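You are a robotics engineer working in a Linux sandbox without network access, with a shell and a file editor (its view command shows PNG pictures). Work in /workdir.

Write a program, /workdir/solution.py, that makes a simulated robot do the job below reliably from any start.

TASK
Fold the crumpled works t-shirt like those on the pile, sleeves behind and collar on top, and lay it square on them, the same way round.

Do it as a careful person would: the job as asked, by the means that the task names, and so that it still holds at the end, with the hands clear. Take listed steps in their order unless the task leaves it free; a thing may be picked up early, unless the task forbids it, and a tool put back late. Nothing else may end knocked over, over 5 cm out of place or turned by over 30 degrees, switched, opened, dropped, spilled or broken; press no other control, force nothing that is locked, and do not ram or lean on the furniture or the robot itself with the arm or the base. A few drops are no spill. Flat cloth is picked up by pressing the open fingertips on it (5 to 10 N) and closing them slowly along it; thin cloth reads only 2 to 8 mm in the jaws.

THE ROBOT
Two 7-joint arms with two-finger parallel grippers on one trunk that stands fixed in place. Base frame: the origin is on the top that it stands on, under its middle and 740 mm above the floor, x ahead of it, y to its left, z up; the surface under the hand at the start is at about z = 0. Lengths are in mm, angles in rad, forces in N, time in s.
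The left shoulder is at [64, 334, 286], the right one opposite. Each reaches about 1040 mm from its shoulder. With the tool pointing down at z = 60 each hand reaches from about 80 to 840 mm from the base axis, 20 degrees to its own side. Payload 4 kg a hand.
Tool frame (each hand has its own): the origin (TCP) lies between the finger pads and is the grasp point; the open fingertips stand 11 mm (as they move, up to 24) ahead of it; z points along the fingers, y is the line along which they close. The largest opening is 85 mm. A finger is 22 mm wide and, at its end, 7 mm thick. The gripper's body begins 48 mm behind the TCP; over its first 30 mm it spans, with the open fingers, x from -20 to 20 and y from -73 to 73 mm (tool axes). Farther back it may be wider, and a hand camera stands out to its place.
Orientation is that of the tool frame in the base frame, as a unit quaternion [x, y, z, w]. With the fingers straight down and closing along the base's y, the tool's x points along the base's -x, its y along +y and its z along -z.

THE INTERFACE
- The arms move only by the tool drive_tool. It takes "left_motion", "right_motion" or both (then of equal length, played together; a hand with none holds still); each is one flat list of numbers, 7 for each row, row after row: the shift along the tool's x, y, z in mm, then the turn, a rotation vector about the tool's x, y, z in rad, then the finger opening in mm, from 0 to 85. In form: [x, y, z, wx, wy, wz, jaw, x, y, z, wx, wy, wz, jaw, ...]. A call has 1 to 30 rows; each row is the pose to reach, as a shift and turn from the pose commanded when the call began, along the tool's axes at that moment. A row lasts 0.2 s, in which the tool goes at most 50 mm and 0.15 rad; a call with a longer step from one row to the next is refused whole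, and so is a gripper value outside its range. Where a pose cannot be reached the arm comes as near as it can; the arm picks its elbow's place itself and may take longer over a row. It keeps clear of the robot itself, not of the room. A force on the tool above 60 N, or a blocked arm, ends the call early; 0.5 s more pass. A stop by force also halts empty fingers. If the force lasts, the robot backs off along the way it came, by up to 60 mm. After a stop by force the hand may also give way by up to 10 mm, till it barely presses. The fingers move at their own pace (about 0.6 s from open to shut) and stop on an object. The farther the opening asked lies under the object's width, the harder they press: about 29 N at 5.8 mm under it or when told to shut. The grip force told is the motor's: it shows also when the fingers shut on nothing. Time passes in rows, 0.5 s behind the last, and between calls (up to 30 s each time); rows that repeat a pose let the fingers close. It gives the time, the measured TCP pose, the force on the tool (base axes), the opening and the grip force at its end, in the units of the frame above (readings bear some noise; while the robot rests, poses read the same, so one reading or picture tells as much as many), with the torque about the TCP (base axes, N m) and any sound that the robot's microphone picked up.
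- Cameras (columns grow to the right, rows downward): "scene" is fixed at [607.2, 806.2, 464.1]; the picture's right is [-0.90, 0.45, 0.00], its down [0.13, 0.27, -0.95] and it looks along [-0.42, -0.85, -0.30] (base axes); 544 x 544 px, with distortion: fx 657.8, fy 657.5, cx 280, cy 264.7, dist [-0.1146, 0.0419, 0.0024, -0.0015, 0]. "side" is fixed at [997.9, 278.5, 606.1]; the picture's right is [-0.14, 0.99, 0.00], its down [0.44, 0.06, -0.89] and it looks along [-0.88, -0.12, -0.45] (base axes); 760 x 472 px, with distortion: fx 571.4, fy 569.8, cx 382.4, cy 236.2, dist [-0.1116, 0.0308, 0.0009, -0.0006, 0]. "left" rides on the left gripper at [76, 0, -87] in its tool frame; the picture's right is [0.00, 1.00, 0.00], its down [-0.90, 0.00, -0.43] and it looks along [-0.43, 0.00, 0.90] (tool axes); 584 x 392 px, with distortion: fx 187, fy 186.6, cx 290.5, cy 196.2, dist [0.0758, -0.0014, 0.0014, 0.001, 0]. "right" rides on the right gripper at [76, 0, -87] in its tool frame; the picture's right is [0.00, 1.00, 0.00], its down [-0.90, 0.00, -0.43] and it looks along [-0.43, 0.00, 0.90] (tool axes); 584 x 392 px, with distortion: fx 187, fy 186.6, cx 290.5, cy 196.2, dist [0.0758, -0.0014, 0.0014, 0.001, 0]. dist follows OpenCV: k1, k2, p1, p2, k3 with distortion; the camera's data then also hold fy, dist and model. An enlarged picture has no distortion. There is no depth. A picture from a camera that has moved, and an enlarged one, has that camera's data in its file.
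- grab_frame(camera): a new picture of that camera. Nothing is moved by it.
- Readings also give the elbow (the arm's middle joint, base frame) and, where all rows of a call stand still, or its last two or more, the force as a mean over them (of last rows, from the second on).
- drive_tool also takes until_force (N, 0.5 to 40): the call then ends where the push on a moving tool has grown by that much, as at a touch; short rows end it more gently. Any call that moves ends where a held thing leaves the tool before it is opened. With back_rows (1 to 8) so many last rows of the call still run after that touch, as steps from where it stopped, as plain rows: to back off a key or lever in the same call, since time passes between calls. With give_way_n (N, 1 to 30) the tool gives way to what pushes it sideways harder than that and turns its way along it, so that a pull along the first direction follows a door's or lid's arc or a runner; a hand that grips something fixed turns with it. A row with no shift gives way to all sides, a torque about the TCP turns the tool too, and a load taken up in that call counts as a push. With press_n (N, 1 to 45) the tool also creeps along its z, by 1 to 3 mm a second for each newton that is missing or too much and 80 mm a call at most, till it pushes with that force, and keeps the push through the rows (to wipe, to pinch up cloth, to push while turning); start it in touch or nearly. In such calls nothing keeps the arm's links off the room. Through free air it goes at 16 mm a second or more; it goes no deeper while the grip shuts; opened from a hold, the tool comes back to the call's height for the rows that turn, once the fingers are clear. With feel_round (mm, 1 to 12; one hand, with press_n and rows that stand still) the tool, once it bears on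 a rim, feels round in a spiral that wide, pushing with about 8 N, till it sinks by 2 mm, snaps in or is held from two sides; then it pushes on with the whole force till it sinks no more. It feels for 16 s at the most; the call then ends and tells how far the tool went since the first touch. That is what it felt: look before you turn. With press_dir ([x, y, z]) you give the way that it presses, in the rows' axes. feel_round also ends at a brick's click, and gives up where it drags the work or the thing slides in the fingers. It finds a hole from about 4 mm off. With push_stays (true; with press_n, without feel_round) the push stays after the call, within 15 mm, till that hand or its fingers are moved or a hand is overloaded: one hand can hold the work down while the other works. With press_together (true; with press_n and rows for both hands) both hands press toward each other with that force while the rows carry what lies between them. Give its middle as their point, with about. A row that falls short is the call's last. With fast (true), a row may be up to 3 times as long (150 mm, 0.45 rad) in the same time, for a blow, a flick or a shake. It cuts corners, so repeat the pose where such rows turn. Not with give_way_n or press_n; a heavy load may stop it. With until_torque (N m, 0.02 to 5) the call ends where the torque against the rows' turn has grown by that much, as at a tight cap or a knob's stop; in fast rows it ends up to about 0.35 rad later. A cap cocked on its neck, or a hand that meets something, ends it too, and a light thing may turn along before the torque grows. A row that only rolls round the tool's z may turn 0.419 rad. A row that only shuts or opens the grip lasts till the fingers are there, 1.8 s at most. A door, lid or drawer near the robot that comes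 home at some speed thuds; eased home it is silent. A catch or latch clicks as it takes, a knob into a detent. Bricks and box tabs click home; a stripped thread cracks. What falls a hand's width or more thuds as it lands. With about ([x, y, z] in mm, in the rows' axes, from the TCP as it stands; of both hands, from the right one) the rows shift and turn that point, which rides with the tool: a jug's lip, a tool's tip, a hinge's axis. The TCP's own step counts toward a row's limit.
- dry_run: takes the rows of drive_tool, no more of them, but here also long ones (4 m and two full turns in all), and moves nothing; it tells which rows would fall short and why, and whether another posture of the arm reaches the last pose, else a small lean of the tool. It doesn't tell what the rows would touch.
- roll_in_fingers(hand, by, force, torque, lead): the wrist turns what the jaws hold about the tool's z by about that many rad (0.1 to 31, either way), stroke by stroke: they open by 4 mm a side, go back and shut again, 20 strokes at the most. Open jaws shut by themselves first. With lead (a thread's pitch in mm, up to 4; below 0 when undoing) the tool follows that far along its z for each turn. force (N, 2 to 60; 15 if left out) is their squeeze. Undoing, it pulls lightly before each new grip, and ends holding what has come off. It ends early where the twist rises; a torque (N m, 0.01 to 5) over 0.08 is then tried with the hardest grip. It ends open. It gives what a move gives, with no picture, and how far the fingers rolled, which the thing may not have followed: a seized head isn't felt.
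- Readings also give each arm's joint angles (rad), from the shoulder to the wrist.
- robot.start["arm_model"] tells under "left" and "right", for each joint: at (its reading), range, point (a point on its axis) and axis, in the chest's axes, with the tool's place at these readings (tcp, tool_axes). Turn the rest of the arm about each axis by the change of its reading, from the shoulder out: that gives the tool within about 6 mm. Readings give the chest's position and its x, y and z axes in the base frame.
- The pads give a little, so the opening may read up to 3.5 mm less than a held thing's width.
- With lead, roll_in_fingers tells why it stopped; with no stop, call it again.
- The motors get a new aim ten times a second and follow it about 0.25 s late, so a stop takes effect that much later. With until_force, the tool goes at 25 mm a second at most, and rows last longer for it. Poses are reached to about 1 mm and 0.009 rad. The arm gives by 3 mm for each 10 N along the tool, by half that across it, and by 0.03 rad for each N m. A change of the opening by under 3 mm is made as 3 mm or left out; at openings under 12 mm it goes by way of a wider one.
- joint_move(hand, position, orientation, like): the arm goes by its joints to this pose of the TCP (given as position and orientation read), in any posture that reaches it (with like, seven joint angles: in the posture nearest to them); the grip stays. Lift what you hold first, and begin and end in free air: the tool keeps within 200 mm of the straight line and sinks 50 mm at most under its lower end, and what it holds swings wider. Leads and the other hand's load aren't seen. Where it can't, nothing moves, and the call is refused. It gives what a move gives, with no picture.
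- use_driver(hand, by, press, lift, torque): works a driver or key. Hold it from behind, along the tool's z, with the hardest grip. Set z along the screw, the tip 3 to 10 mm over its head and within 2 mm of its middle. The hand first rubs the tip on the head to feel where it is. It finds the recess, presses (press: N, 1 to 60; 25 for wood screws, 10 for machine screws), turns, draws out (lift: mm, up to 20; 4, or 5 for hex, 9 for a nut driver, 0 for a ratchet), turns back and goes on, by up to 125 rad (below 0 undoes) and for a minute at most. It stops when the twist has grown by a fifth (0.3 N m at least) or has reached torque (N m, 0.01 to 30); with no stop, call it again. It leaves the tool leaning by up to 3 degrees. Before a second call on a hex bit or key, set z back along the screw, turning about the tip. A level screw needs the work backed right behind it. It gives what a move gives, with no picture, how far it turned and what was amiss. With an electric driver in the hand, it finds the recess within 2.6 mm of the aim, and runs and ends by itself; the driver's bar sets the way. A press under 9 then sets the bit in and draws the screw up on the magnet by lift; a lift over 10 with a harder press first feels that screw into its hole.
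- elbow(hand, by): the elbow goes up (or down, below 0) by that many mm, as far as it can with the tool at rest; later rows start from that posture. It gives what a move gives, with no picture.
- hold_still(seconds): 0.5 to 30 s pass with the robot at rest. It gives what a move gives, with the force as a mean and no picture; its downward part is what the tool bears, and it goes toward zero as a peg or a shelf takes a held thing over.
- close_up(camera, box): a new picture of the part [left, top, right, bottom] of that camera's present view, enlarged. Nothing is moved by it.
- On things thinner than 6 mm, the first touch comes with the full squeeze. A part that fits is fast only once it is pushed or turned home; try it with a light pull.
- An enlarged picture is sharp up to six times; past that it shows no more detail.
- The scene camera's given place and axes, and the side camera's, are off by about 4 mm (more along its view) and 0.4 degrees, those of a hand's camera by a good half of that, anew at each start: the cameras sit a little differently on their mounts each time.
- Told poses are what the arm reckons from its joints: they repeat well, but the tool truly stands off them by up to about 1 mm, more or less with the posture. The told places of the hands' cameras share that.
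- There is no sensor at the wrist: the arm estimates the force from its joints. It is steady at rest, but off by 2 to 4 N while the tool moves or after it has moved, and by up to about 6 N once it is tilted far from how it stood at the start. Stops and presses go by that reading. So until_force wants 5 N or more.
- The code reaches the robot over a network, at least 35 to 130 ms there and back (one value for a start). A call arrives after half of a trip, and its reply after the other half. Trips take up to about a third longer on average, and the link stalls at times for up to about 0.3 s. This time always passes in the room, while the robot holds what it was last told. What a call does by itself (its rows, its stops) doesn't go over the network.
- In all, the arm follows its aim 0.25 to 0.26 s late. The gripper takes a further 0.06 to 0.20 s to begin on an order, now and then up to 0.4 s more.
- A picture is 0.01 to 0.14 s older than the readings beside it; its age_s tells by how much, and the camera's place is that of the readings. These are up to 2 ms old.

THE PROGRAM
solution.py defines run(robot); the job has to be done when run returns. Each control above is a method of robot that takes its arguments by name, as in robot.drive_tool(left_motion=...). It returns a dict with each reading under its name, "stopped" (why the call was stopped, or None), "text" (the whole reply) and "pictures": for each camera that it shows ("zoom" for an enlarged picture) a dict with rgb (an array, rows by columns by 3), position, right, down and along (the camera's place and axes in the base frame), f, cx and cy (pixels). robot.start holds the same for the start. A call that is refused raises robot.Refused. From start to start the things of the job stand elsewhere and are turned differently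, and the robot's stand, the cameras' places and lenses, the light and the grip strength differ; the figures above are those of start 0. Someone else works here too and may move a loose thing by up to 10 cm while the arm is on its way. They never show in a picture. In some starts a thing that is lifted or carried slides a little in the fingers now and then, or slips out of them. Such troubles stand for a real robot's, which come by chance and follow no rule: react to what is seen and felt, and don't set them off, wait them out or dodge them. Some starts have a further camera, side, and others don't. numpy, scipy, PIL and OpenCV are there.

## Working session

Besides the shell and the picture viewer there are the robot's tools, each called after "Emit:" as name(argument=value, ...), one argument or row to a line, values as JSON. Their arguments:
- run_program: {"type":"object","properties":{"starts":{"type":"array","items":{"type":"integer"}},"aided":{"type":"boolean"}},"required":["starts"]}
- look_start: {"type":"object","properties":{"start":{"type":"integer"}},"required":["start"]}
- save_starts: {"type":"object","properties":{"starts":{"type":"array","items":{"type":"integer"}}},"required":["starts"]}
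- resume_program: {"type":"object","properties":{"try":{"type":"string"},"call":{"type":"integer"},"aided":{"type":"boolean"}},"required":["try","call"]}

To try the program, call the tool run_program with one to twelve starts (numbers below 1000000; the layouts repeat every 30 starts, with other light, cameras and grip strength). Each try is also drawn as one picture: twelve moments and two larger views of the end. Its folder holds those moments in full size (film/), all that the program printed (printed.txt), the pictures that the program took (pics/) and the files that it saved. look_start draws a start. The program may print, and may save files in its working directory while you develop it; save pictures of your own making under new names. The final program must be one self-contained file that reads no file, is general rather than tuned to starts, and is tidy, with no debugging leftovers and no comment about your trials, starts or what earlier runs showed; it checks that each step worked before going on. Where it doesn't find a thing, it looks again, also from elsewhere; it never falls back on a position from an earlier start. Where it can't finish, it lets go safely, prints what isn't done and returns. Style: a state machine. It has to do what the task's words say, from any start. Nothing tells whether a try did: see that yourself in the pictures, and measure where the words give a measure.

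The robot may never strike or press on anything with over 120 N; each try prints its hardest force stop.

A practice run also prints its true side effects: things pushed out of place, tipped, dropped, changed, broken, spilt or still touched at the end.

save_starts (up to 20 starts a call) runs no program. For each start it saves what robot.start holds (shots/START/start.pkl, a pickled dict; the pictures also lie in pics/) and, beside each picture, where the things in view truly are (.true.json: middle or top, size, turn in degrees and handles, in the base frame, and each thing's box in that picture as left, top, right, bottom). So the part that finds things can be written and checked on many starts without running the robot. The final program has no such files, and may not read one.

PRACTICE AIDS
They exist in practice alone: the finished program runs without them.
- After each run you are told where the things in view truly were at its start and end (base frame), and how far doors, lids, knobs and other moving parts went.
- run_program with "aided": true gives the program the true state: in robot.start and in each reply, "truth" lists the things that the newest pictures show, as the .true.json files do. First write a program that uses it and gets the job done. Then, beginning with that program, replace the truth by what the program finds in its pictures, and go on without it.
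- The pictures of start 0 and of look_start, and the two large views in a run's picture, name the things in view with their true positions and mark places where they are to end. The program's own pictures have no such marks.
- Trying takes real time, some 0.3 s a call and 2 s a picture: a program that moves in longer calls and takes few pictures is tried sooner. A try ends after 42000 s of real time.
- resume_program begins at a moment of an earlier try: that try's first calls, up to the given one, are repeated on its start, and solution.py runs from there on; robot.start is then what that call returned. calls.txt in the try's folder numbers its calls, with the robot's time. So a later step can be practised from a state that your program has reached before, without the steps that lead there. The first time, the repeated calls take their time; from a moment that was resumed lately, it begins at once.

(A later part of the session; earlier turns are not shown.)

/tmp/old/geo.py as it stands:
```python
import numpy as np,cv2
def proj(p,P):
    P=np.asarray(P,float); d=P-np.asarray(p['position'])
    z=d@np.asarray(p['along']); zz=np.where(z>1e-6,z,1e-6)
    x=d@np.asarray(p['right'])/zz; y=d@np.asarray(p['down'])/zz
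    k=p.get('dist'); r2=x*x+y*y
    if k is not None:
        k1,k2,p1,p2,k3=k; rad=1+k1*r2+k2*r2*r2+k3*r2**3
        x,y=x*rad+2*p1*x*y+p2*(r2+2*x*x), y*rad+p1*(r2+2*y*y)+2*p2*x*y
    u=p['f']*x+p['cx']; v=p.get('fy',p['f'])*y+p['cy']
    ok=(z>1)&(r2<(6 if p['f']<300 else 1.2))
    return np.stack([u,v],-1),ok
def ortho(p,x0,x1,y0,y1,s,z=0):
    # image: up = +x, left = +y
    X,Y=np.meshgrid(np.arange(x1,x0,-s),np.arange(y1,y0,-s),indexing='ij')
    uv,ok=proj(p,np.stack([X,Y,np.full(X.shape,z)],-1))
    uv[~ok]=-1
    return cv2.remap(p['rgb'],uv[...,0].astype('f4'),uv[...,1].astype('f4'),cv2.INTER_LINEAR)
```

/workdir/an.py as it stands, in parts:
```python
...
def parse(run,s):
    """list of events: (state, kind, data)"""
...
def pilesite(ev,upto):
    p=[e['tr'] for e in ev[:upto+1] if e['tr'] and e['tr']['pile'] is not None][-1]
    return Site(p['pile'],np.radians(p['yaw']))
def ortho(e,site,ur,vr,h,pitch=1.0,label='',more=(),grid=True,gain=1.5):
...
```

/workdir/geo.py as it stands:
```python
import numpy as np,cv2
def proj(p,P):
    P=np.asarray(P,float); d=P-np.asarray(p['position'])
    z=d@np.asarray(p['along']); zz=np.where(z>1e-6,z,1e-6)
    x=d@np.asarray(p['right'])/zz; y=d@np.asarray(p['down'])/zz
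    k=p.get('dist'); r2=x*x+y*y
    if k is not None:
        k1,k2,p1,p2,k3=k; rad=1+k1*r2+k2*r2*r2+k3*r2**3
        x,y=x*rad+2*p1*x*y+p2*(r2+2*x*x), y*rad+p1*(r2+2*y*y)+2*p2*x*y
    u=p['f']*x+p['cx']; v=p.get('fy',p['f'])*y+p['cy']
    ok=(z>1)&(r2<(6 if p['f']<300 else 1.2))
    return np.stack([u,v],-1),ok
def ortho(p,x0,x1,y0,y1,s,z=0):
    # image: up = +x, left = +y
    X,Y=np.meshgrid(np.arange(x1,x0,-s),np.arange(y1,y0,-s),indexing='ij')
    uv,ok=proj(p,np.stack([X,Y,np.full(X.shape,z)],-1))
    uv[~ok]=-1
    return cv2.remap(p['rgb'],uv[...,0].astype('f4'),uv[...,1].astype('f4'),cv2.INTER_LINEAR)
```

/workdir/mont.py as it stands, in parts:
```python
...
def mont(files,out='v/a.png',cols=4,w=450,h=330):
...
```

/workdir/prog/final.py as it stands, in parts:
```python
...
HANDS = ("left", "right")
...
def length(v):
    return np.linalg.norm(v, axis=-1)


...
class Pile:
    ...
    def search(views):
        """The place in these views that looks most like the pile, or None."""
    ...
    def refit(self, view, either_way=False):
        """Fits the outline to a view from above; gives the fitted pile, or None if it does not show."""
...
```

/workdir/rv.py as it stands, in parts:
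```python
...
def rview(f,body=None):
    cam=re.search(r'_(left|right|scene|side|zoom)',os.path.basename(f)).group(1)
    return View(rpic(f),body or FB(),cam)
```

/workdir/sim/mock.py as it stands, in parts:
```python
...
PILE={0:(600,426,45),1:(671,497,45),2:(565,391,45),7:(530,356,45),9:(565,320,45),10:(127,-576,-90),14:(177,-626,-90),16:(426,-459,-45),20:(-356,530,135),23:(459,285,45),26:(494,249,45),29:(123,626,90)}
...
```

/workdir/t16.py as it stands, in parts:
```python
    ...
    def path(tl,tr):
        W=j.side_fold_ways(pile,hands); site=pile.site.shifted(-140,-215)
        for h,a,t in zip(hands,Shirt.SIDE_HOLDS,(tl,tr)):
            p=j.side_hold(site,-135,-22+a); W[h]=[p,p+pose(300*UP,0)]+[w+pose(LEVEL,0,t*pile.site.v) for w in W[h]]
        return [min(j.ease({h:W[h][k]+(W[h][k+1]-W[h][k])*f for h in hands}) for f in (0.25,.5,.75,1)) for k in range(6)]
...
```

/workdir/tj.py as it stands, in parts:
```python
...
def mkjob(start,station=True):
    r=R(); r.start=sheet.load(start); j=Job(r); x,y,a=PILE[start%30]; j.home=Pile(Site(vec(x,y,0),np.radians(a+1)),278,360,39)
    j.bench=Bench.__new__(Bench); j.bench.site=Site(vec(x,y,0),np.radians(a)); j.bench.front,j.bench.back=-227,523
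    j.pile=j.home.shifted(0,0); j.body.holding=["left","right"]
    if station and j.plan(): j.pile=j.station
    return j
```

View /workdir/runs/020_start137151/film.png

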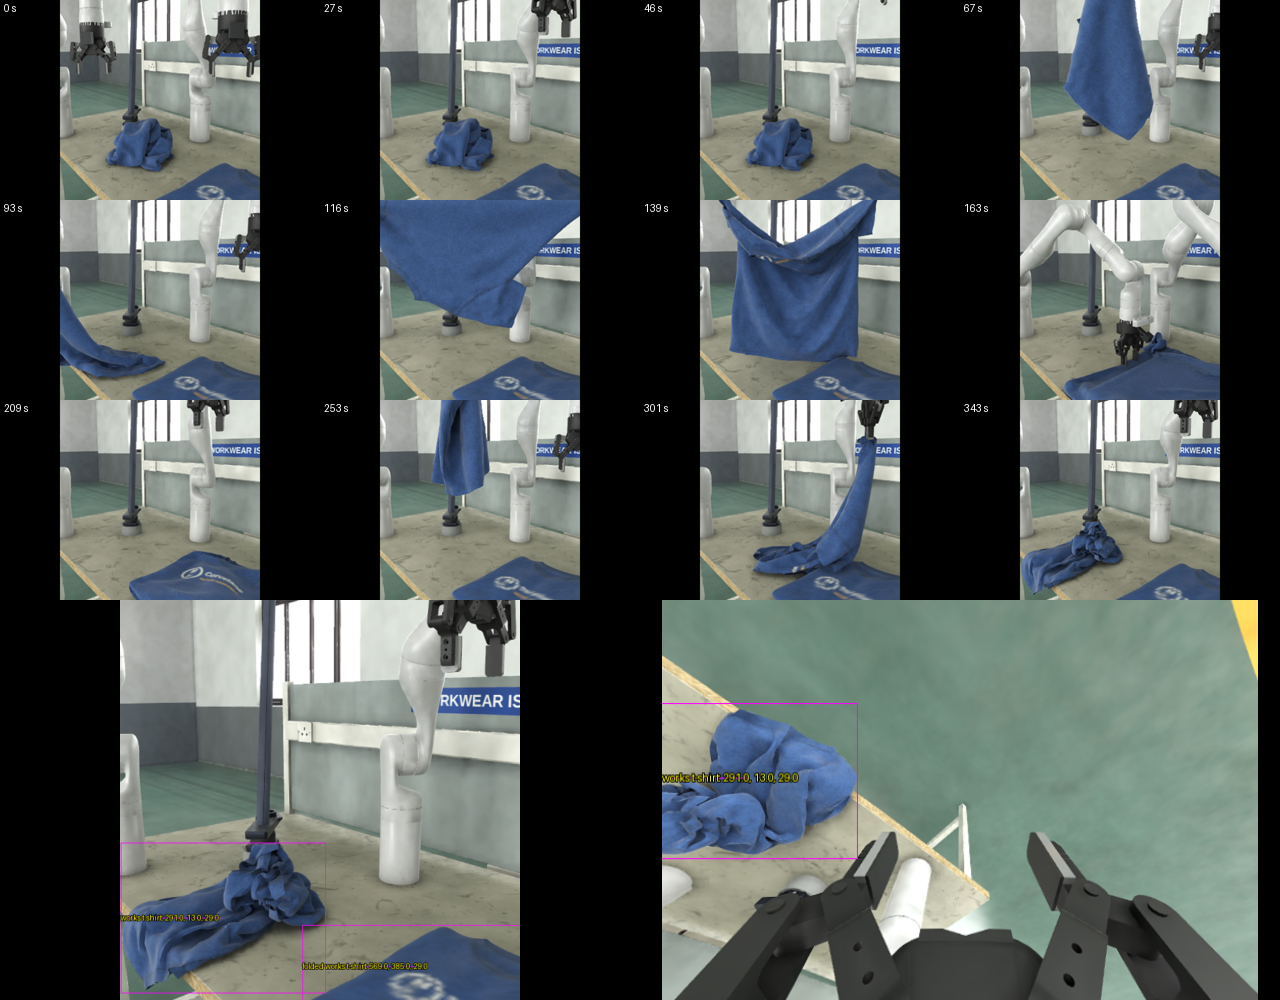

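```bash
cd /workdir && cat > stages.py <<'E'
"""stages.py run:start ... : spread, halved and packet views of each pass"""
import sys; from an import *
def passes(d):
    fs=sorted(glob.glob(d+'/pics/*.png')); num=[int(os.path.basename(f)[:3]) for f in fs]; hand=[bool(re.search('_(left|right)',f)) for f in fs]
    out=[]
    for i in range(8,len(fs)-1):
        if hand[i] and hand[i+1] and num[i+1]==num[i]+1 and not hand[i-1] and (i+2>=len(fs) or hand[i+2]):
            out.append(fs[i:i+4])
    return out
def pile_of(s,d,upto):
    x,y,a=PILE[int(s)%30]
    if int(s)%30==26: x,y=459,285
    j=mkjob(int(s)%30); p=j.pile if int(s)%30!=26 else mkjob(23).pile
    best=p
    for f in sorted(glob.glob(d+'/pics/*.png')):
        if f>=upto: break
        if re.search('_(left|right)',f) and int(os.path.basename(f)[:3])>40:
            try: q=p.refit(rview(f))
            except Exception: q=None
            if q and length(q.site.origin-p.site.origin)<60: best=q
    return best,j
if __name__=='__main__':
    ims=[]
    for arg in sys.argv[1:]:
        run,s=arg.split(':'); d=f'runs/{run}_start{s}'
        for P in passes(d):
            pile,j=pile_of(s,d,P[0]); print(s,[os.path.basename(f) for f in P],pile.site.origin,j.hem_at,j.fold_at)
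            E=[dict(f=f,tr=None) for f in P]
            ims.append(ortho(E[0],pile.site,(-420,420),(-270,470),25.,1.5,s+' spread',more=E[1:2]))
            if len(E)>2: ims.append(ortho(E[2],pile.site,(-600,240),(-330,410),15.,1.5,'halved'))
            if len(E)>3: ims.append(ortho(E[3],pile.site,(-270,270),(-240,240),60.,1.0,'packet'))
            while len(ims)%3: ims.append(np.zeros((10,10,3),'u1'))
    mont(ims,cols=3,w=560,h=490)
E
python3 stages.py 020:137151 020:442538 020:781090
```

```text
137151 ['092_right.png', '093_left.png', '104_left.png', '118_left.png'] [519.17 331.42   0.  ] (0, -171) (-140, -190)
442538 ['083_right.png', '084_left.png', '096_left.png', '109_left.png'] [532.48 359.58   0.  ] (0, -171) (-180, -190)
442538 ['173_right.png', '174_left.png', '185_left.png', '196_left.png'] [533.11 359.94   0.  ] (0, -171) (-180, -190)
781090 ['125_left.png', '126_right.png', '139_right.png', '155_right.png'] [ 369.97 -355.41    0.  ] (0, -260) (-300, -215)
```

View /workdir/v/a.png

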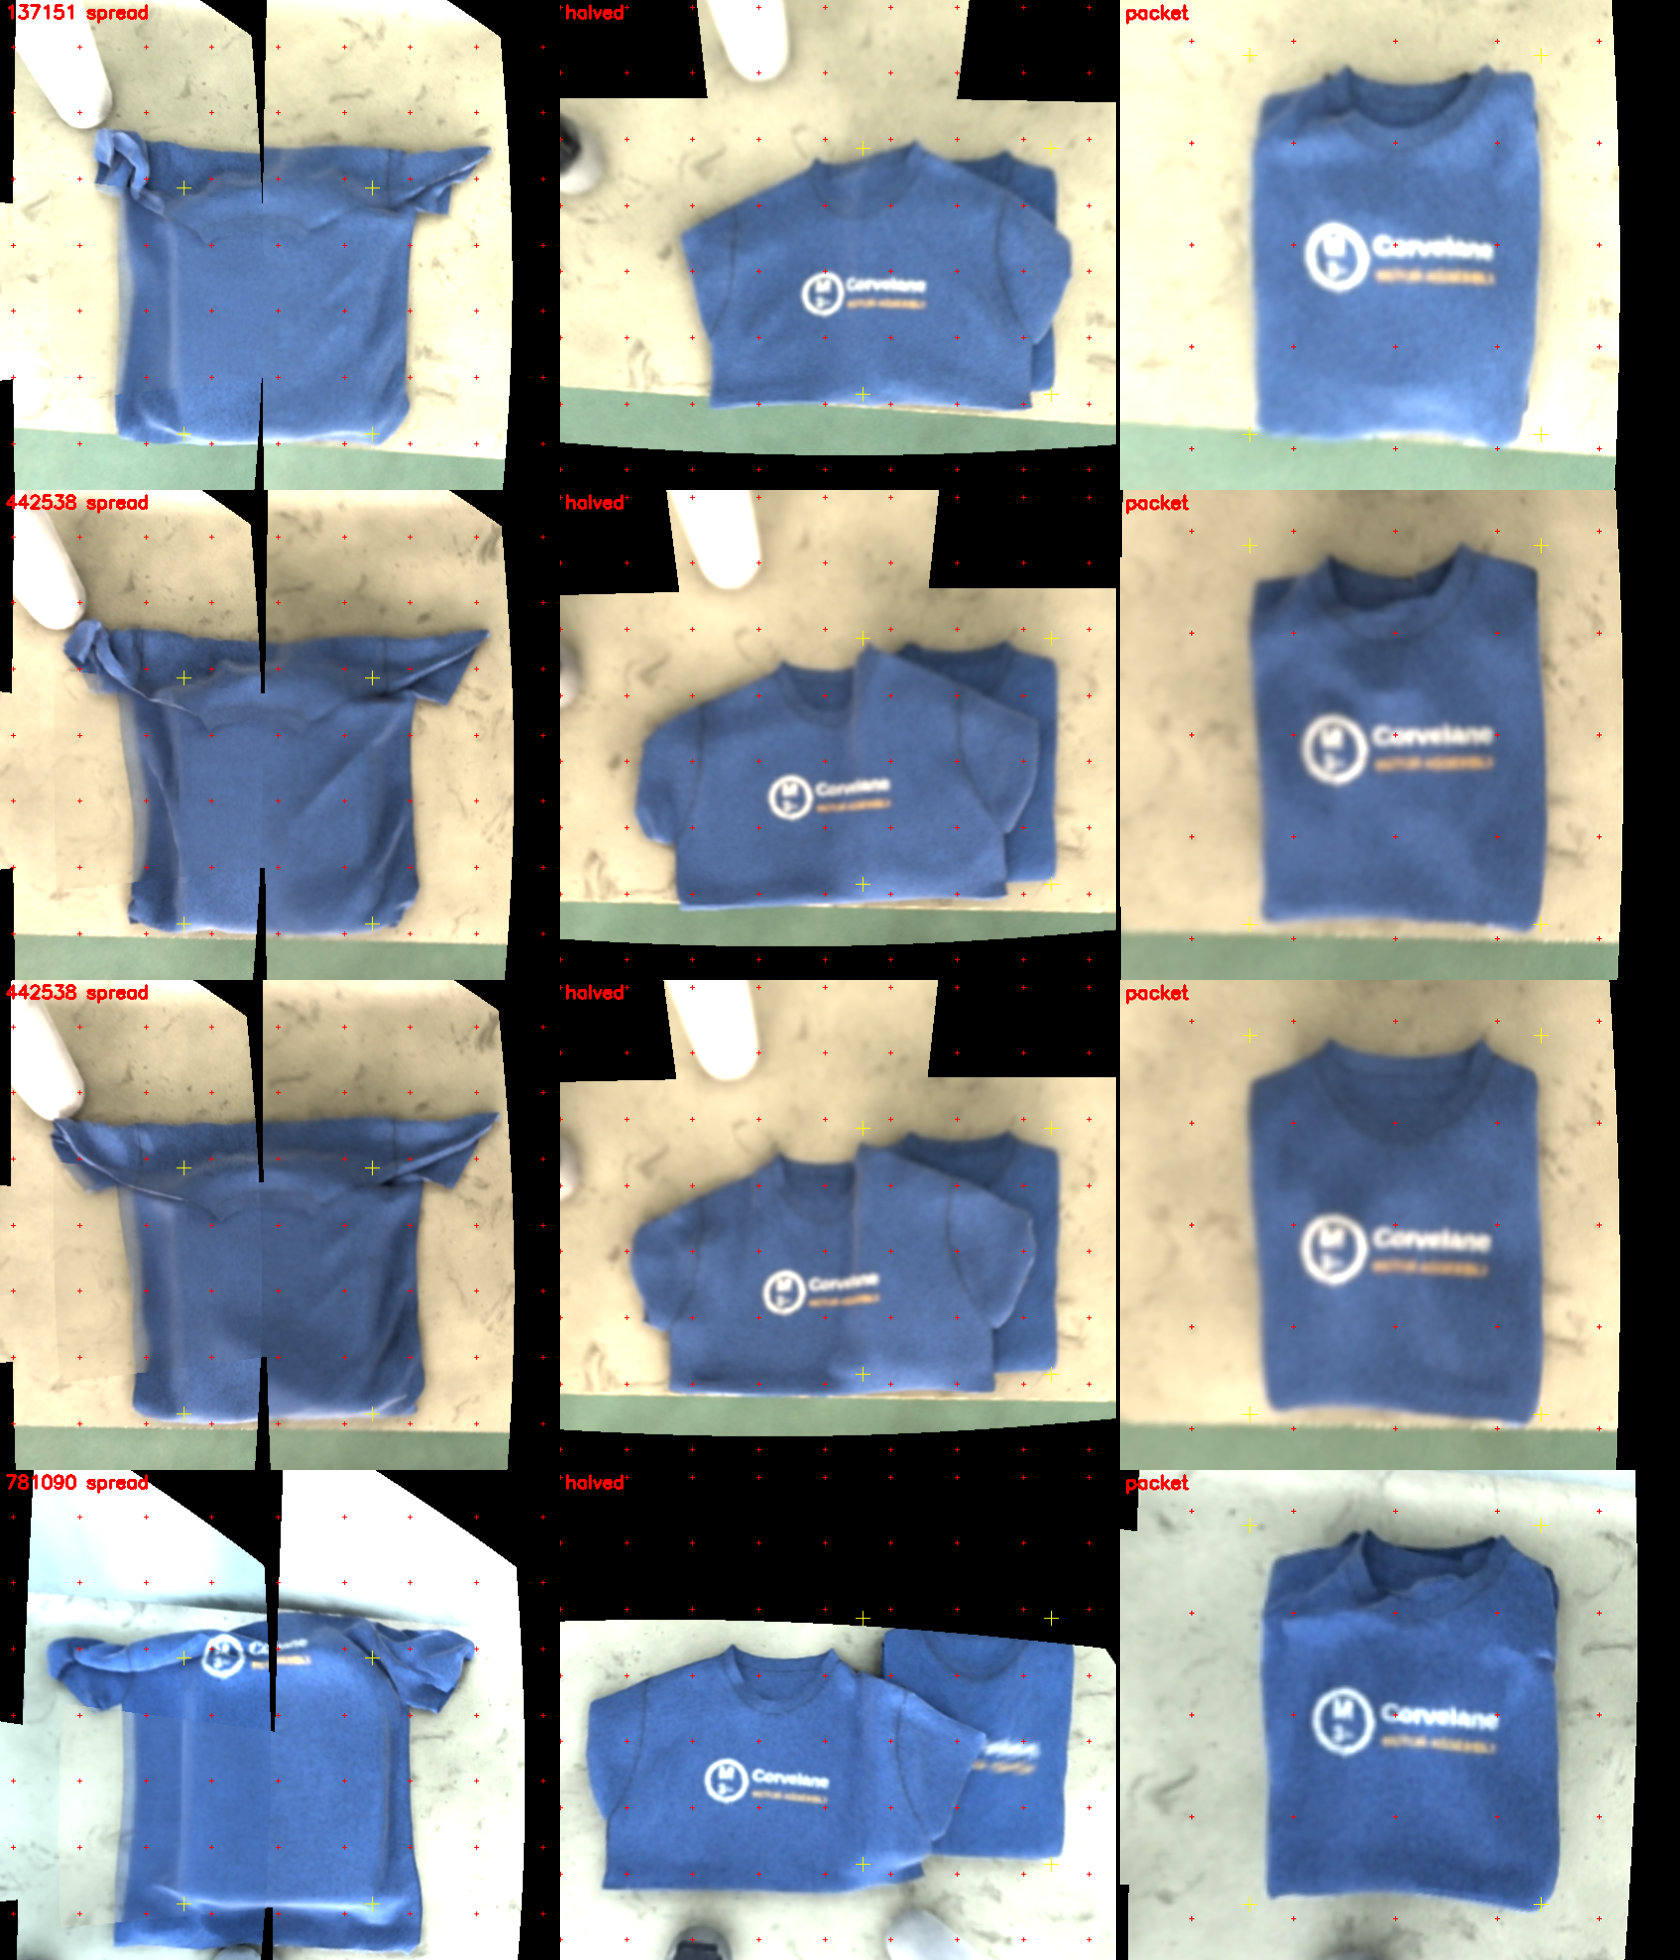

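```bash
cd /workdir && python3 stages.py 020:1013 020:1043 020:972836 020:295942; python3 - <<E
import sys; sys.path.insert(0,'sim')
from mock import PILE
print(PILE)
E
```

```text
1013 ['092_right.png', '093_left.png', '104_left.png', '117_left.png'] [513.34 344.15   0.  ] (0, -171) (-180, -190)
1043 ['089_right.png', '090_left.png', '102_left.png', '114_left.png'] [510.57 336.96   0.  ] (0, -171) (-180, -190)
972836 ['091_right.png', '092_left.png', '104_left.png', '117_left.png'] [528.32 365.77   0.  ] (0, -171) (-140, -190)
295942 ['092_right.png', '093_left.png', '104_left.png', '117_left.png'] [523.85 330.14   0.  ] (0, -171) (-140, -190)
{0: (600, 426, 45), 1: (671, 497, 45), 2: (565, 391, 45), 7: (530, 356, 45), 9: (565, 320, 45), 10: (127, -576, -90), 14: (177, -626, -90), 16: (426, -459, -45), 20: (-356, 530, 135), 23: (459, 285, 45), 26: (494, 249, 45), 29: (123, 626, 90), 3: (600, 426, 45), 17: (600, 426, 45), 4: (671, 497, 45), 5: (671, 497, 45), 6: (671, 497, 45), 19: (671, 497, 45), 22: (671, 497, 45), 21: (565, 391, 45), 8: (530, 356, 45), 11: (530, 356, 45), 12: (530, 356, 45), 13: (530, 356, 45), 15: (530, 356, 45), 18: (530, 356, 45), 24: (530, 356, 45), 27: (530, 356, 45), 25: (177, -626, -90), 28: (177, -626, -90)}
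```

View /workdir/v/a.png

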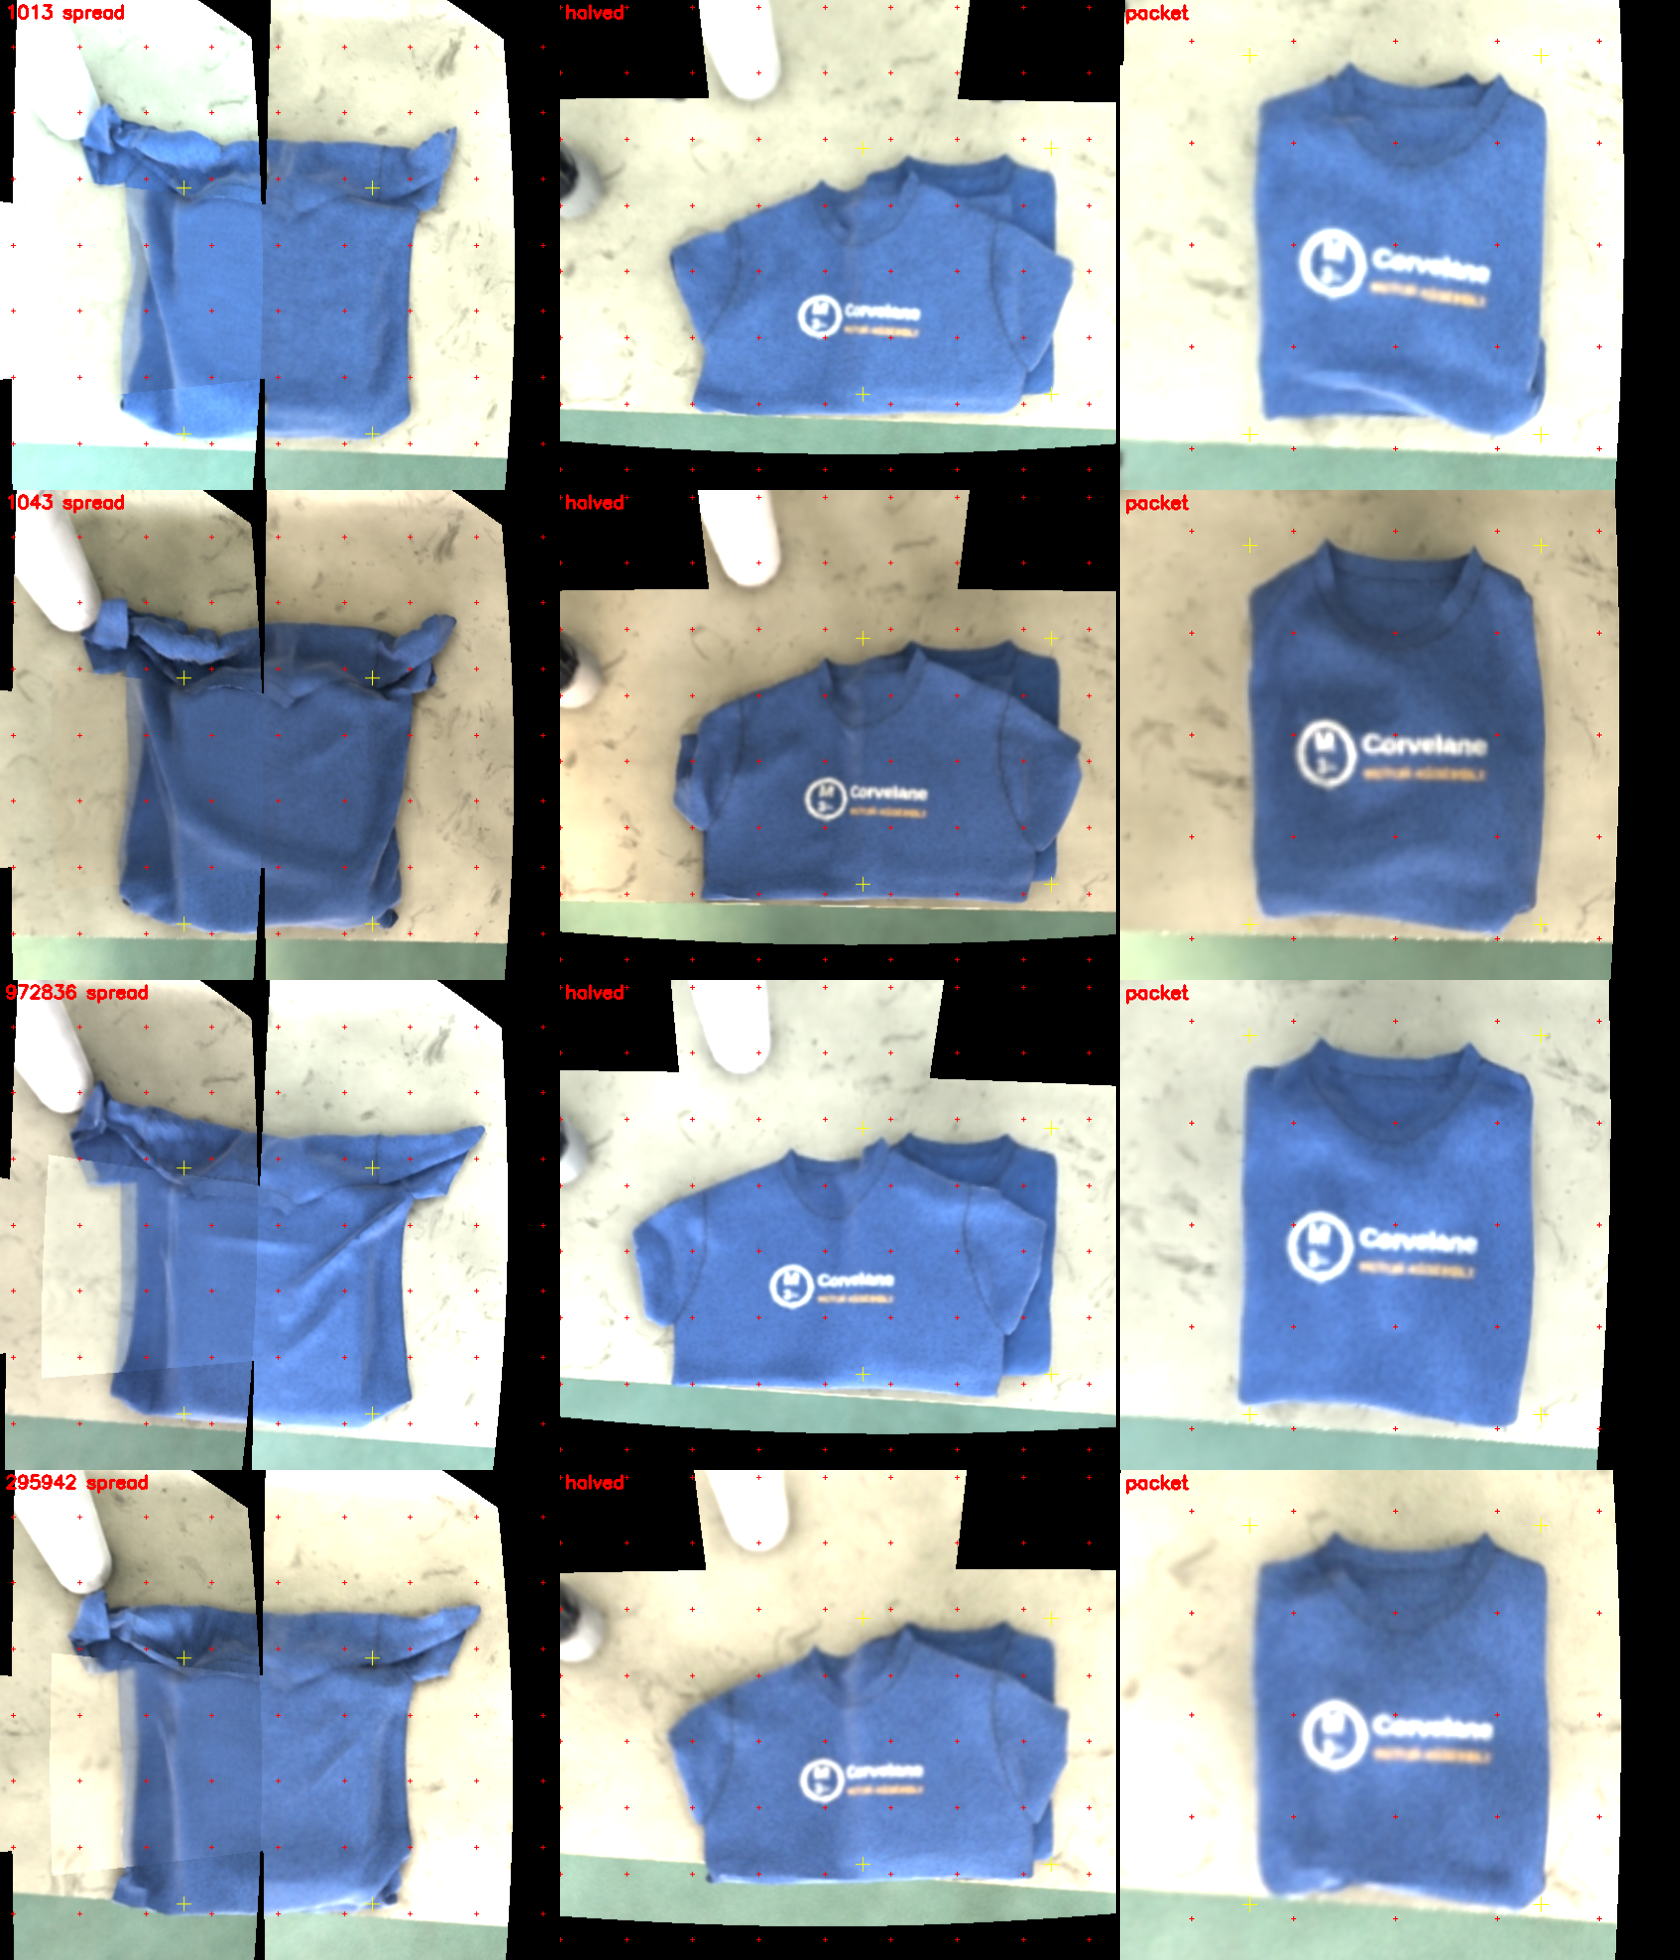

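```bash
cd /workdir && cat > pkall.py <<'E'
import sys; from stages import *
ims=[]
for arg in sys.argv[1:]:
    run,s=arg.split(':'); d=f'runs/{run}_start{s}'
    for P in passes(d):
        if len(P)<4: continue
        pile,j=pile_of(s,d,P[0]); v=rview(P[3]); print(arg,[os.path.basename(f) for f in P],pile.site.origin,np.degrees(pile.site.angle).round(),j.pile.site.origin,j.hem_at,j.fold_at,j.side_hands)
        ims.append(ortho(dict(f=P[3],tr=None),pile.site,(-220,220),(-250,270),60.,1.0,arg))
mont(ims,cols=5,w=370,h=437)
E
python3 pkall.py 017:70 018:100 018:130 019:1000 020:781090 017:74 018:104 018:134 017:55 018:85 017:58 018:58 018:88 020:174134
```

```text
019:1000 ['108_left.png', '109_right.png', '122_right.png', '143_left.png'] [ 367.69 -363.42    0.  ] -86.0 [ 373.47 -371.67    0.  ] (0, -260) (-300, -215) ('left', 'right')
019:1000 ['218_left.png', '219_right.png', '231_right.png', '235_right.png'] [ 366.87 -346.17    0.  ] -87.0 [ 373.47 -371.67    0.  ] (0, -260) (-300, -215) ('left', 'right')
019:1000 ['278_left.png', '279_right.png', '290_right.png', '306_right.png'] [ 326.85 -336.48    0.  ] -89.0 [ 373.47 -371.67    0.  ] (0, -260) (-300, -215) ('left', 'right')
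020:781090 ['125_left.png', '126_right.png', '139_right.png', '155_right.png'] [ 369.97 -355.41    0.  ] -85.0 [ 373.47 -371.67    0.  ] (0, -260) (-300, -215) ('left', 'right')
020:174134 ['101_left.png', '102_right.png', '113_left.png', '128_left.png'] [ 402.05 -232.51    0.  ] -88.0 [ 420.42 -246.69    0.  ] (0, -260) (-140, -215) ('right', 'left')
```

```bash
cd /workdir && sed -n 1,345p prog/final.py
```

```text
"""Folds the crumpled t-shirt and lays it on the pile of folded ones.

The shirt is hung from its lowest tip, hand after hand, until the hands have its diagonal; the tip that
then hangs lowest is the other sleeve. Held by both sleeves it is laid out. Lifting it by a fold line and
laying it down again tucks the rest behind: first the lower half, then, on the pile, both sides.
"""
from contextlib import suppress

import cv2
import numpy as np
from scipy import ndimage
from scipy.spatial.transform import Rotation

PI = np.pi
UP = np.array([0.0, 0.0, 1.0])
LEVEL = np.zeros(3)
HANDS = ("left", "right")
SIDE = {"left": 1, "right": -1}


class Mishap(Exception):
    """A step did not give what it should."""


def vec(*values):
    return np.array(values, float)


def length(v):
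    return np.linalg.norm(v, axis=-1)


def unit(v):
    return v / (length(v)[..., None] + 1e-9)


def heading(angle):
    return vec(np.cos(angle), np.sin(angle), 0.0)


def bearing(v):
    return float(np.arctan2(v[1], v[0]))


def wrap(angle):
    return (angle + PI) % (2 * PI) - PI


def at_height(p, z):
    return vec(p[0], p[1], z)


def turn(rotation_vector):
    return Rotation.from_rotvec(rotation_vector).as_matrix()


def turn_between(first, second):
    return Rotation.from_matrix(first.T @ second).as_rotvec()


def other(hand):
    return HANDS[hand == "left"]


def pose(tip, yaw, tilt=LEVEL):
    """A hand's pose: its shut fingertips, the way its camera stands out, and the way its fingers tilt."""
    return np.r_[tip, yaw, tilt]


def gap(a, b, c, d):
    """Distances between the line pieces a-b and c-d."""
    e, f, g = b - a, d - c, a - c
    ee, ef, ff, eg, fg = ((p * q).sum(-1) for p, q in ((e, e), (e, f), (f, f), (e, g), (f, g)))
    s = np.clip((ef * fg - ff * eg) / (ee * ff - ef * ef + 1e-3), 0, 1)
    t = np.clip((ef * s + fg) / (ff + 1e-6), 0, 1)
    s = np.clip((ef * t - eg) / (ee + 1e-6), 0, 1)
    return length(g + s[..., None] * e - t[..., None] * f)


class Site:
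    """Level axes on the bench: u to the right of a shirt as one looks at it, v toward its collar."""

    def __init__(self, origin, angle):
        self.origin, self.angle = at_height(origin, 0), angle
        self.u, self.v = heading(angle), heading(angle + PI / 2)

    def at(self, u, v, z=0.0):
        return self.origin + np.multiply.outer(u, self.u) + np.multiply.outer(v, self.v) + np.multiply.outer(z, UP)

    def of(self, p):
        return (p - self.origin) @ self.u, (p - self.origin) @ self.v

    def shifted(self, u, v, angle=0.0):
        return Site(self.at(u, v), self.angle + angle)


class Arm:
    """The geometry of one arm with its elbow up."""

    UPPER, FORE, HAND, FINGER = 421.0, 314.0, 334.0, 24.0
    LEANS = np.arange(-0.9, 2.2, 0.01)
    RADII = vec(48, 48, 44, 44, 26, 24, 16)

    def __init__(self, model, chest):
        points = np.array(model["point"]) + chest
        self.shoulder = at_height(points[0], points[1][2])
        self.sense = np.sign(model["axis"][0][2])

    def outward(self, p):
        return bearing(p[:3] - self.shoulder)

    def easier_yaw(self, p, yaw):
        """Of the two yaws that give the same closing line, the one that turns the wrist less."""
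        return yaw if abs(wrap(yaw - self.outward(p))) < PI / 2 else yaw + PI

    def stance(self, wish):
        """Tilts the hand as little more as the arm needs. Gives the tool's axes, elbow, wrist and strain."""
        tip, yaw = wish[:3], wish[3]
        tilts = wish[4:] + np.outer(self.LEANS, heading(self.outward(tip)))
        angle = length(tilts)[:, None]
        fingers = unit(tilts) * np.sin(angle) - UP * np.cos(angle)
        wrist = tip - self.HAND * fingers
        reach = wrist - self.shoulder
        span, out = length(reach), reach * (1, 1, 0)
        bend = np.arccos(np.clip((span ** 2 - self.UPPER ** 2 - self.FORE ** 2) / (2 * self.UPPER * self.FORE), -1, 1))
        rise = np.arctan2(length(out), reach[:, 2]) - np.arctan2(self.FORE * np.sin(bend), self.UPPER + self.FORE * np.cos(bend))
        elbow = self.shoulder + self.UPPER * (unit(out) * np.sin(rise)[:, None] + np.outer(np.cos(rise), UP))
        flex = np.arccos(np.clip((unit(wrist - elbow) * fingers).sum(1), -1, 1))
        strain = np.maximum.reduce([(span - np.interp(tip[2], [60, 280], [724, 705])) / 300, bend - 2.42, flex - 1.85,
                                    (130 - out @ heading(self.outward(tip))) / 300, 0 * span])
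        i = np.argmin(100 * strain + np.abs(self.LEANS))
        axes = turn(np.cross(tilts[i], UP)) @ np.column_stack([heading(yaw), heading(yaw - PI / 2), -UP])
        return axes, elbow[i], wrist[i], strain[i]

    def links(self, tip, axes, elbow):
        """The ends of the rods, RADII thick, that enclose the arm."""
        x, y, z = axes.T
        wrist, palm = tip - self.HAND * z, tip - 85 * z
        ends = [(at_height(self.shoulder, 0), self.shoulder), (self.shoulder, elbow), (elbow, wrist), (wrist, palm - 45 * z),
                (palm - 45 * y, palm + 45 * y), (palm - 40 * z, palm + 76 * x - 35 * z), (palm, tip - 12 * z)]
        return np.array(ends).transpose(1, 0, 2)

    def joints(self, wish):
        """Rough joint angles for a pose."""
        axes, elbow, wrist, _ = self.stance(wish)
        out = self.outward(wrist)
        upper, fore, hand = (np.arctan2(d @ heading(out), d[2]) % (2 * PI) for d in (elbow - self.shoulder, wrist - elbow, axes[:, 2]))
        return [float(wrap(q)) for q in (self.sense * out, upper, 0, fore - upper, 0, hand - fore, self.sense * (wish[3] - out))]


class Body:
    """The robot's moves in the base frame."""

    MAST = np.array([[[0, 0, 0], [-90, 0, 105], [-10, 0, 110]], [[0, 0, 60], [75, 0, 105], [-185, 0, 740]]], float)
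    MAST_RADII = vec(48, 26, 20)

    def __init__(self, robot):
        self.robot, self.reading = robot, robot.start
        chest = vec(*robot.start["chest position"])
        self.arms = {hand: Arm(robot.start["arm_model"][hand], chest) for hand in HANDS}
        self.jaw = {hand: 85.0 for hand in HANDS}
        self.holding = []

    def tool(self, hand):
        return vec(*self.reading[hand + "_position"]), Rotation.from_quat(self.reading[hand + "_orientation"]).as_matrix()

    def tip(self, hand):
        point, axes = self.tool(hand)
        return point + Arm.FINGER * axes[:, 2]

    def pose(self, hand):
        tip, axes = self.tip(hand), self.tool(hand)[1]
        tilt = unit(at_height(axes[:, 2], 0)) * np.arccos(np.clip(-axes[2, 2], -1, 1))
        return pose(tip, bearing(turn(np.cross(UP, tilt)) @ axes[:, 0]), tilt)

    def offset(self, hand, shift):
        return self.pose(hand) + pose(shift, 0)

    def has_cloth(self, hand):
        return self.jaw[hand] == 0 and self.reading[hand + "_width"] > 1.0

    def blocked(self):
        """Whether the last move met something. Open fingers that spring back from a push also end a move; that is harmless."""
        return bool(self.reading["stopped"]) and "left the tool" not in self.reading["stopped"]

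    def rods(self):
        """Starts, ends and radii of the rods that enclose the robot as it stands."""
        links = [self.arms[h].links(self.tip(h), self.tool(h)[1], vec(*self.reading[h + "_elbow"])) for h in HANDS]
        return (*np.concatenate([*links, self.MAST], axis=1), np.r_[Arm.RADII, Arm.RADII, self.MAST_RADII])

    def drive(self, rows, **options):
        """Plays rows of (fingertip, axes, opening) for each hand, from where the hands stand."""
        motions = {}
        for hand, path in rows.items():
            origin, start = self.tool(hand)
            motions[hand + "_motion"] = [float(x) for tip, axes, jaw in path for x in (
                *(start.T @ (tip - Arm.FINGER * axes[:, 2] - origin)), *turn_between(start, axes), jaw)]
            self.jaw[hand] = path[-1][2]
        self.reading = self.robot.drive_tool(**motions, **options)

    def off_column(self, hand, wish):
        """The pose, moved out of the room that the robot keeps free round the other arm's column."""
        away = at_height(wish[:3] - self.arms[other(hand)].shoulder, 0)
        return wish + pose(unit(away) * max(np.interp(wish[2], [10, 110], [108, 135]) - length(away), 0), 0)

    def rows(self, ways, step):
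        """Cuts the hands' ways into rows. Gives them with the number of the leg that each belongs to."""
        def unwound(hand, wish):
            out = self.arms[hand].outward(wish)
            return pose(at_height(wish, max(wish[2], -10 * (self.jaw[hand] == 85))), out + wrap(wish[3] - out), wish[4:])

        stops = {hand: [unwound(hand, wish) for wish in (self.pose(hand), *way)] for hand, way in ways.items()}
        last = {hand: (self.tip(hand), self.tool(hand)[1]) for hand in ways}
        rows, legs = {hand: [] for hand in ways}, []
        for leg in range(max(map(len, ways.values()))):
            fine, cost = {}, np.full(16, 1e-4)
            for hand, way in ways.items():
                wishes = np.linspace(stops[hand][min(leg, len(way))], stops[hand][min(leg + 1, len(way))], 17)[1:]
                wishes = [self.off_column(hand, wish) for wish in wishes]
                fine[hand] = [last[hand]] + [(wish[:3], self.arms[hand].stance(wish)[0]) for wish in wishes]
                last[hand] = fine[hand][-1]
                tips, axes = map(np.array, zip(*fine[hand]))
                turns = Rotation.from_matrix(axes[:-1].transpose(0, 2, 1) @ axes[1:]).magnitude()
                shifts = length(np.diff(tips - Arm.FINGER * axes[:, :, 2], axis=0))
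                cost = np.maximum.reduce([cost, shifts / step, turns / 0.14])
            total = np.r_[0, np.cumsum(cost)]
            for k in np.interp(np.linspace(0, total[-1], int(np.ceil(total[-1])) + 1)[1:], total, np.arange(17)):
                i = min(int(k), 15)
                legs.append(leg)
                for hand, path in fine.items():
                    (tip, axes), (next_tip, next_axes) = path[i:i + 2]
                    rows[hand].append((tip + (next_tip - tip) * (k - i), axes @ turn(turn_between(axes, next_axes) * (k - i)), self.jaw[hand]))
        return rows, legs

    def move(self, ways, step=47.0, jaw=None, rest=0):
        """Takes the hands together through their lists of poses, and checks that what they hold comes along."""
        self.jaw.update({hand: float(jaw) for hand in ways if jaw is not None and hand not in self.holding})
        setbacks = 0
        while True:
            rows, legs = self.rows(ways, step)
            self.drive({hand: (path + path[-1:] * rest)[:30] for hand, path in rows.items()})
            self.check_holds()
            misses = np.max([[length(tip - self.tip(hand)) for tip, _, _ in path[:30]] for hand, path in rows.items()], axis=0)
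            stuck = misses[-1] > 14
            setbacks += stuck
            if self.blocked() or setbacks > 2:
                raise Mishap(f"the hands did not get there ({self.reading['stopped'] or 'they fell short'})")
            if not stuck and len(legs) <= 30:
                return
            if stuck:
                self.raise_elbows(ways)
            leg = legs[min(np.argmin(misses) + 1, len(legs) - 1)] if stuck else legs[30]
            ways = {hand: way[min(leg, len(way) - 1):] for hand, way in ways.items()}

    def feel(self, ways, force):
        """Moves slowly until something resists; tells whether anything did."""
        self.drive({hand: path[:30] for hand, path in self.rows(ways, 20.0)[0].items()}, until_force=force)
        self.check_holds()
        return self.blocked()

    def swing(self, hand, wish):
        """Goes by the joints, which leaves the elbow up."""
        arm = self.arms[hand]
        axes = arm.stance(wish)[0]
        try:
            self.reading = self.robot.joint_move(
                hand=hand, position=(wish[:3] - Arm.FINGER * axes[:, 2]).tolist(), like=arm.joints(wish),
                orientation=Rotation.from_matrix(axes).as_quat().tolist())
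        except self.robot.Refused:
            self.move({hand: [wish]})

    def raise_elbows(self, hands=HANDS, slack=False):
        """Mends the posture of arms that have drifted away from elbow up; by the joints only where no cloth is taut."""
        for hand in hands:
            arm, now = self.arms[hand], self.pose(hand)
            astray = arm.stance(now)[1] - self.reading[hand + "_elbow"]
            drift = np.abs(vec(*self.reading[hand + "_joint angles"]) - arm.joints(now))[:3].max()
            if drift > 0.65 and now[2] > 240 and (slack or hand not in self.holding):
                self.swing(hand, now)
            elif length(astray) > (30 if drift > 0.5 else 80):
                with suppress(self.robot.Refused):
                    self.reading = self.robot.elbow(hand=hand, by=float(max(astray[2], 0) + 15))

    def set_jaws(self, hands, openings, **options):
        self.drive({hand: [(self.tip(hand), self.tool(hand)[1], float(jaw)) for jaw in openings] for hand in hands}, **options)

    def pinch(self, spots, jaw):
        """Comes down on lying cloth, presses and shuts. If a hand gets none, all of these let go again."""
        self.move({hand: [spot + pose(110 * UP, 0), spot + pose(10 * UP, 0)] for hand, spot in spots.items()}, jaw=jaw)
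        self.set_jaws(spots, [jaw] * 6, press_n=7)
        self.set_jaws(spots, [0.7 * jaw, 0.4 * jaw, 0], press_n=7)
        if self.reading["stopped"]:
            self.set_jaws(spots, [0, 0], press_n=7)
        if all(map(self.has_cloth, spots)):
            self.holding += spots
            return True
        self.set_jaws(spots, [jaw])
        self.move({hand: [self.offset(hand, 120 * UP)] for hand in spots})
        return False

    def let_go(self, hands, jaw=50):
        self.holding = [hand for hand in self.holding if hand not in hands]
        self.set_jaws(hands, [jaw])

    def check_holds(self):
        kept = [hand for hand in self.holding if self.has_cloth(hand)]
        if kept != self.holding:
            self.holding = kept
            raise Mishap("the cloth slipped out of the fingers")

    def view(self, camera):
        return View(self.robot.grab_frame(camera=camera)["pictures"][camera], self, camera)


class View:
    """A picture, read at points of the room."""

    def __init__(self, picture, body, camera):
        self.picture, self.place = picture, vec(*picture["position"])
        self.rgb = cv2.GaussianBlur(picture["rgb"].astype("f4"), (0, 0), 0.6)
        self.free = np.full(self.rgb.shape[:2], 1e6, "f4")   # how far each pixel sees before it meets the robot
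        balls = []
        for i, (start, end, radius) in enumerate(zip(*body.rods())):
            if camera not in HANDS or i // len(Arm.RADII) != HANDS.index(camera) or i % len(Arm.RADII) < 2:
                centres = np.linspace(start, end, int(length(end - start) / 20) + 2)
                balls += [(depth, column, row, radius + 8) for column, row, depth in zip(*self.project(centres))]
        for depth, column, row, radius in sorted(balls, reverse=True):
            if column != -9 and depth > radius:
                cv2.circle(self.free, (int(column), int(row)), int(picture["f"] * radius / depth), float(depth - radius), -1)
        if camera in HANDS:
            rows, columns = np.indices(self.free.shape)
            x, y = np.abs(columns - picture["cx"]) / picture["f"], (rows - picture["cy"]) / picture["f"]
            self.free[(y > 0.14) & ((x > 0.3) | (y > 0.62) | (body.jaw[camera] < 80))] = 0

    def project(self, points):
        picture = self.picture
        x, y, depth = ((points - self.place) @ vec(*picture[axis]) for axis in ("right", "down", "along"))
        depth = np.maximum(depth, 1e-3)
        x, y = x / depth, y / depth
        r2 = np.minimum(x * x + y * y, 9)
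        k1, k2, p1, p2, k3 = picture.get("dist", (0,) * 5)
        radial = 1 + r2 * (k1 + r2 * (k2 + r2 * k3))
        column = picture["f"] * (x * radial + 2 * p1 * x * y + p2 * (r2 + 2 * x * x)) + picture["cx"]
        row = picture.get("fy", picture["f"]) * (y * radial + p1 * (r2 + 2 * y * y) + 2 * p2 * x * y) + picture["cy"]
        return np.where(r2 < 6, column, -9).astype("f4"), np.where(r2 < 6, row, -9).astype("f4"), depth
```

```bash
cd /workdir && cat > pkall.py <<'E'
import sys; from stages import *
ims=[]
for arg in sys.argv[1:]:
    run,s=arg.split(':'); d=f'runs/{run}_start{s}'
    if os.path.exists(d+'/log.txt'):
        ev=parse(run,s)
        for i,e in enumerate(ev):
            if e['state']=='inspect' and e['cam'] in HANDS:
                site=pilesite(ev,i); print(arg,os.path.basename(e['f']),site.origin,'top',e['tr'] and e['tr']['top'])
                ims.append(ortho(dict(f=e['f'],tr=None),site,(-220,220),(-250,270),60.,1.0,arg+' top %s'%(e['tr'] and e['tr']['top'])))
        continue
    for P in passes(d):
        if len(P)<4: continue
        pile,j=pile_of(s,d,P[0]); v=rview(P[3]); print(arg,[os.path.basename(f) for f in P],pile.site.origin,np.degrees(pile.site.angle).round(),j.pile.site.origin,j.hem_at,j.fold_at,j.side_hands)
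        ims.append(ortho(dict(f=P[3],tr=None),pile.site,(-220,220),(-250,270),60.,1.0,arg))
mont(ims,cols=5,w=370,h=437)
E
python3 pkall.py 017:70 018:100 018:130 019:1000 020:781090 017:74 018:104 018:134 017:55 018:85 017:58 018:58 018:88 020:174134
```

```text
018:130 169_right.png [ 387. -366.    0.] top 82.0
019:1000 ['108_left.png', '109_right.png', '122_right.png', '143_left.png'] [ 367.69 -363.42    0.  ] -86.0 [ 373.47 -371.67    0.  ] (0, -260) (-300, -215) ('left', 'right')
019:1000 ['218_left.png', '219_right.png', '231_right.png', '235_right.png'] [ 366.87 -346.17    0.  ] -87.0 [ 373.47 -371.67    0.  ] (0, -260) (-300, -215) ('left', 'right')
019:1000 ['278_left.png', '279_right.png', '290_right.png', '306_right.png'] [ 326.85 -336.48    0.  ] -89.0 [ 373.47 -371.67    0.  ] (0, -260) (-300, -215) ('left', 'right')
020:781090 ['125_left.png', '126_right.png', '139_right.png', '155_right.png'] [ 369.97 -355.41    0.  ] -85.0 [ 373.47 -371.67    0.  ] (0, -260) (-300, -215) ('left', 'right')
017:74 230_right.png [ 426. -415.    0.] top 98.0
018:104 181_left.png [ 423. -249.    0.] top 87.0
018:134 156_left.png [ 421. -243.    0.] top 75.0
017:55 190_left.png [ 422. -247.    0.] top 83.0
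018:85 172_left.png [ 428. -275.    0.] top 88.0
018:58 156_left.png [ 422. -239.    0.] top 85.0
018:88 187_left.png [ 428. -248.    0.] top 91.0
020:174134 ['101_left.png', '102_right.png', '113_left.png', '128_left.png'] [ 402.05 -232.51    0.  ] -88.0 [ 420.42 -246.69    0.  ] (0, -260) (-140, -215) ('right', 'left')
```

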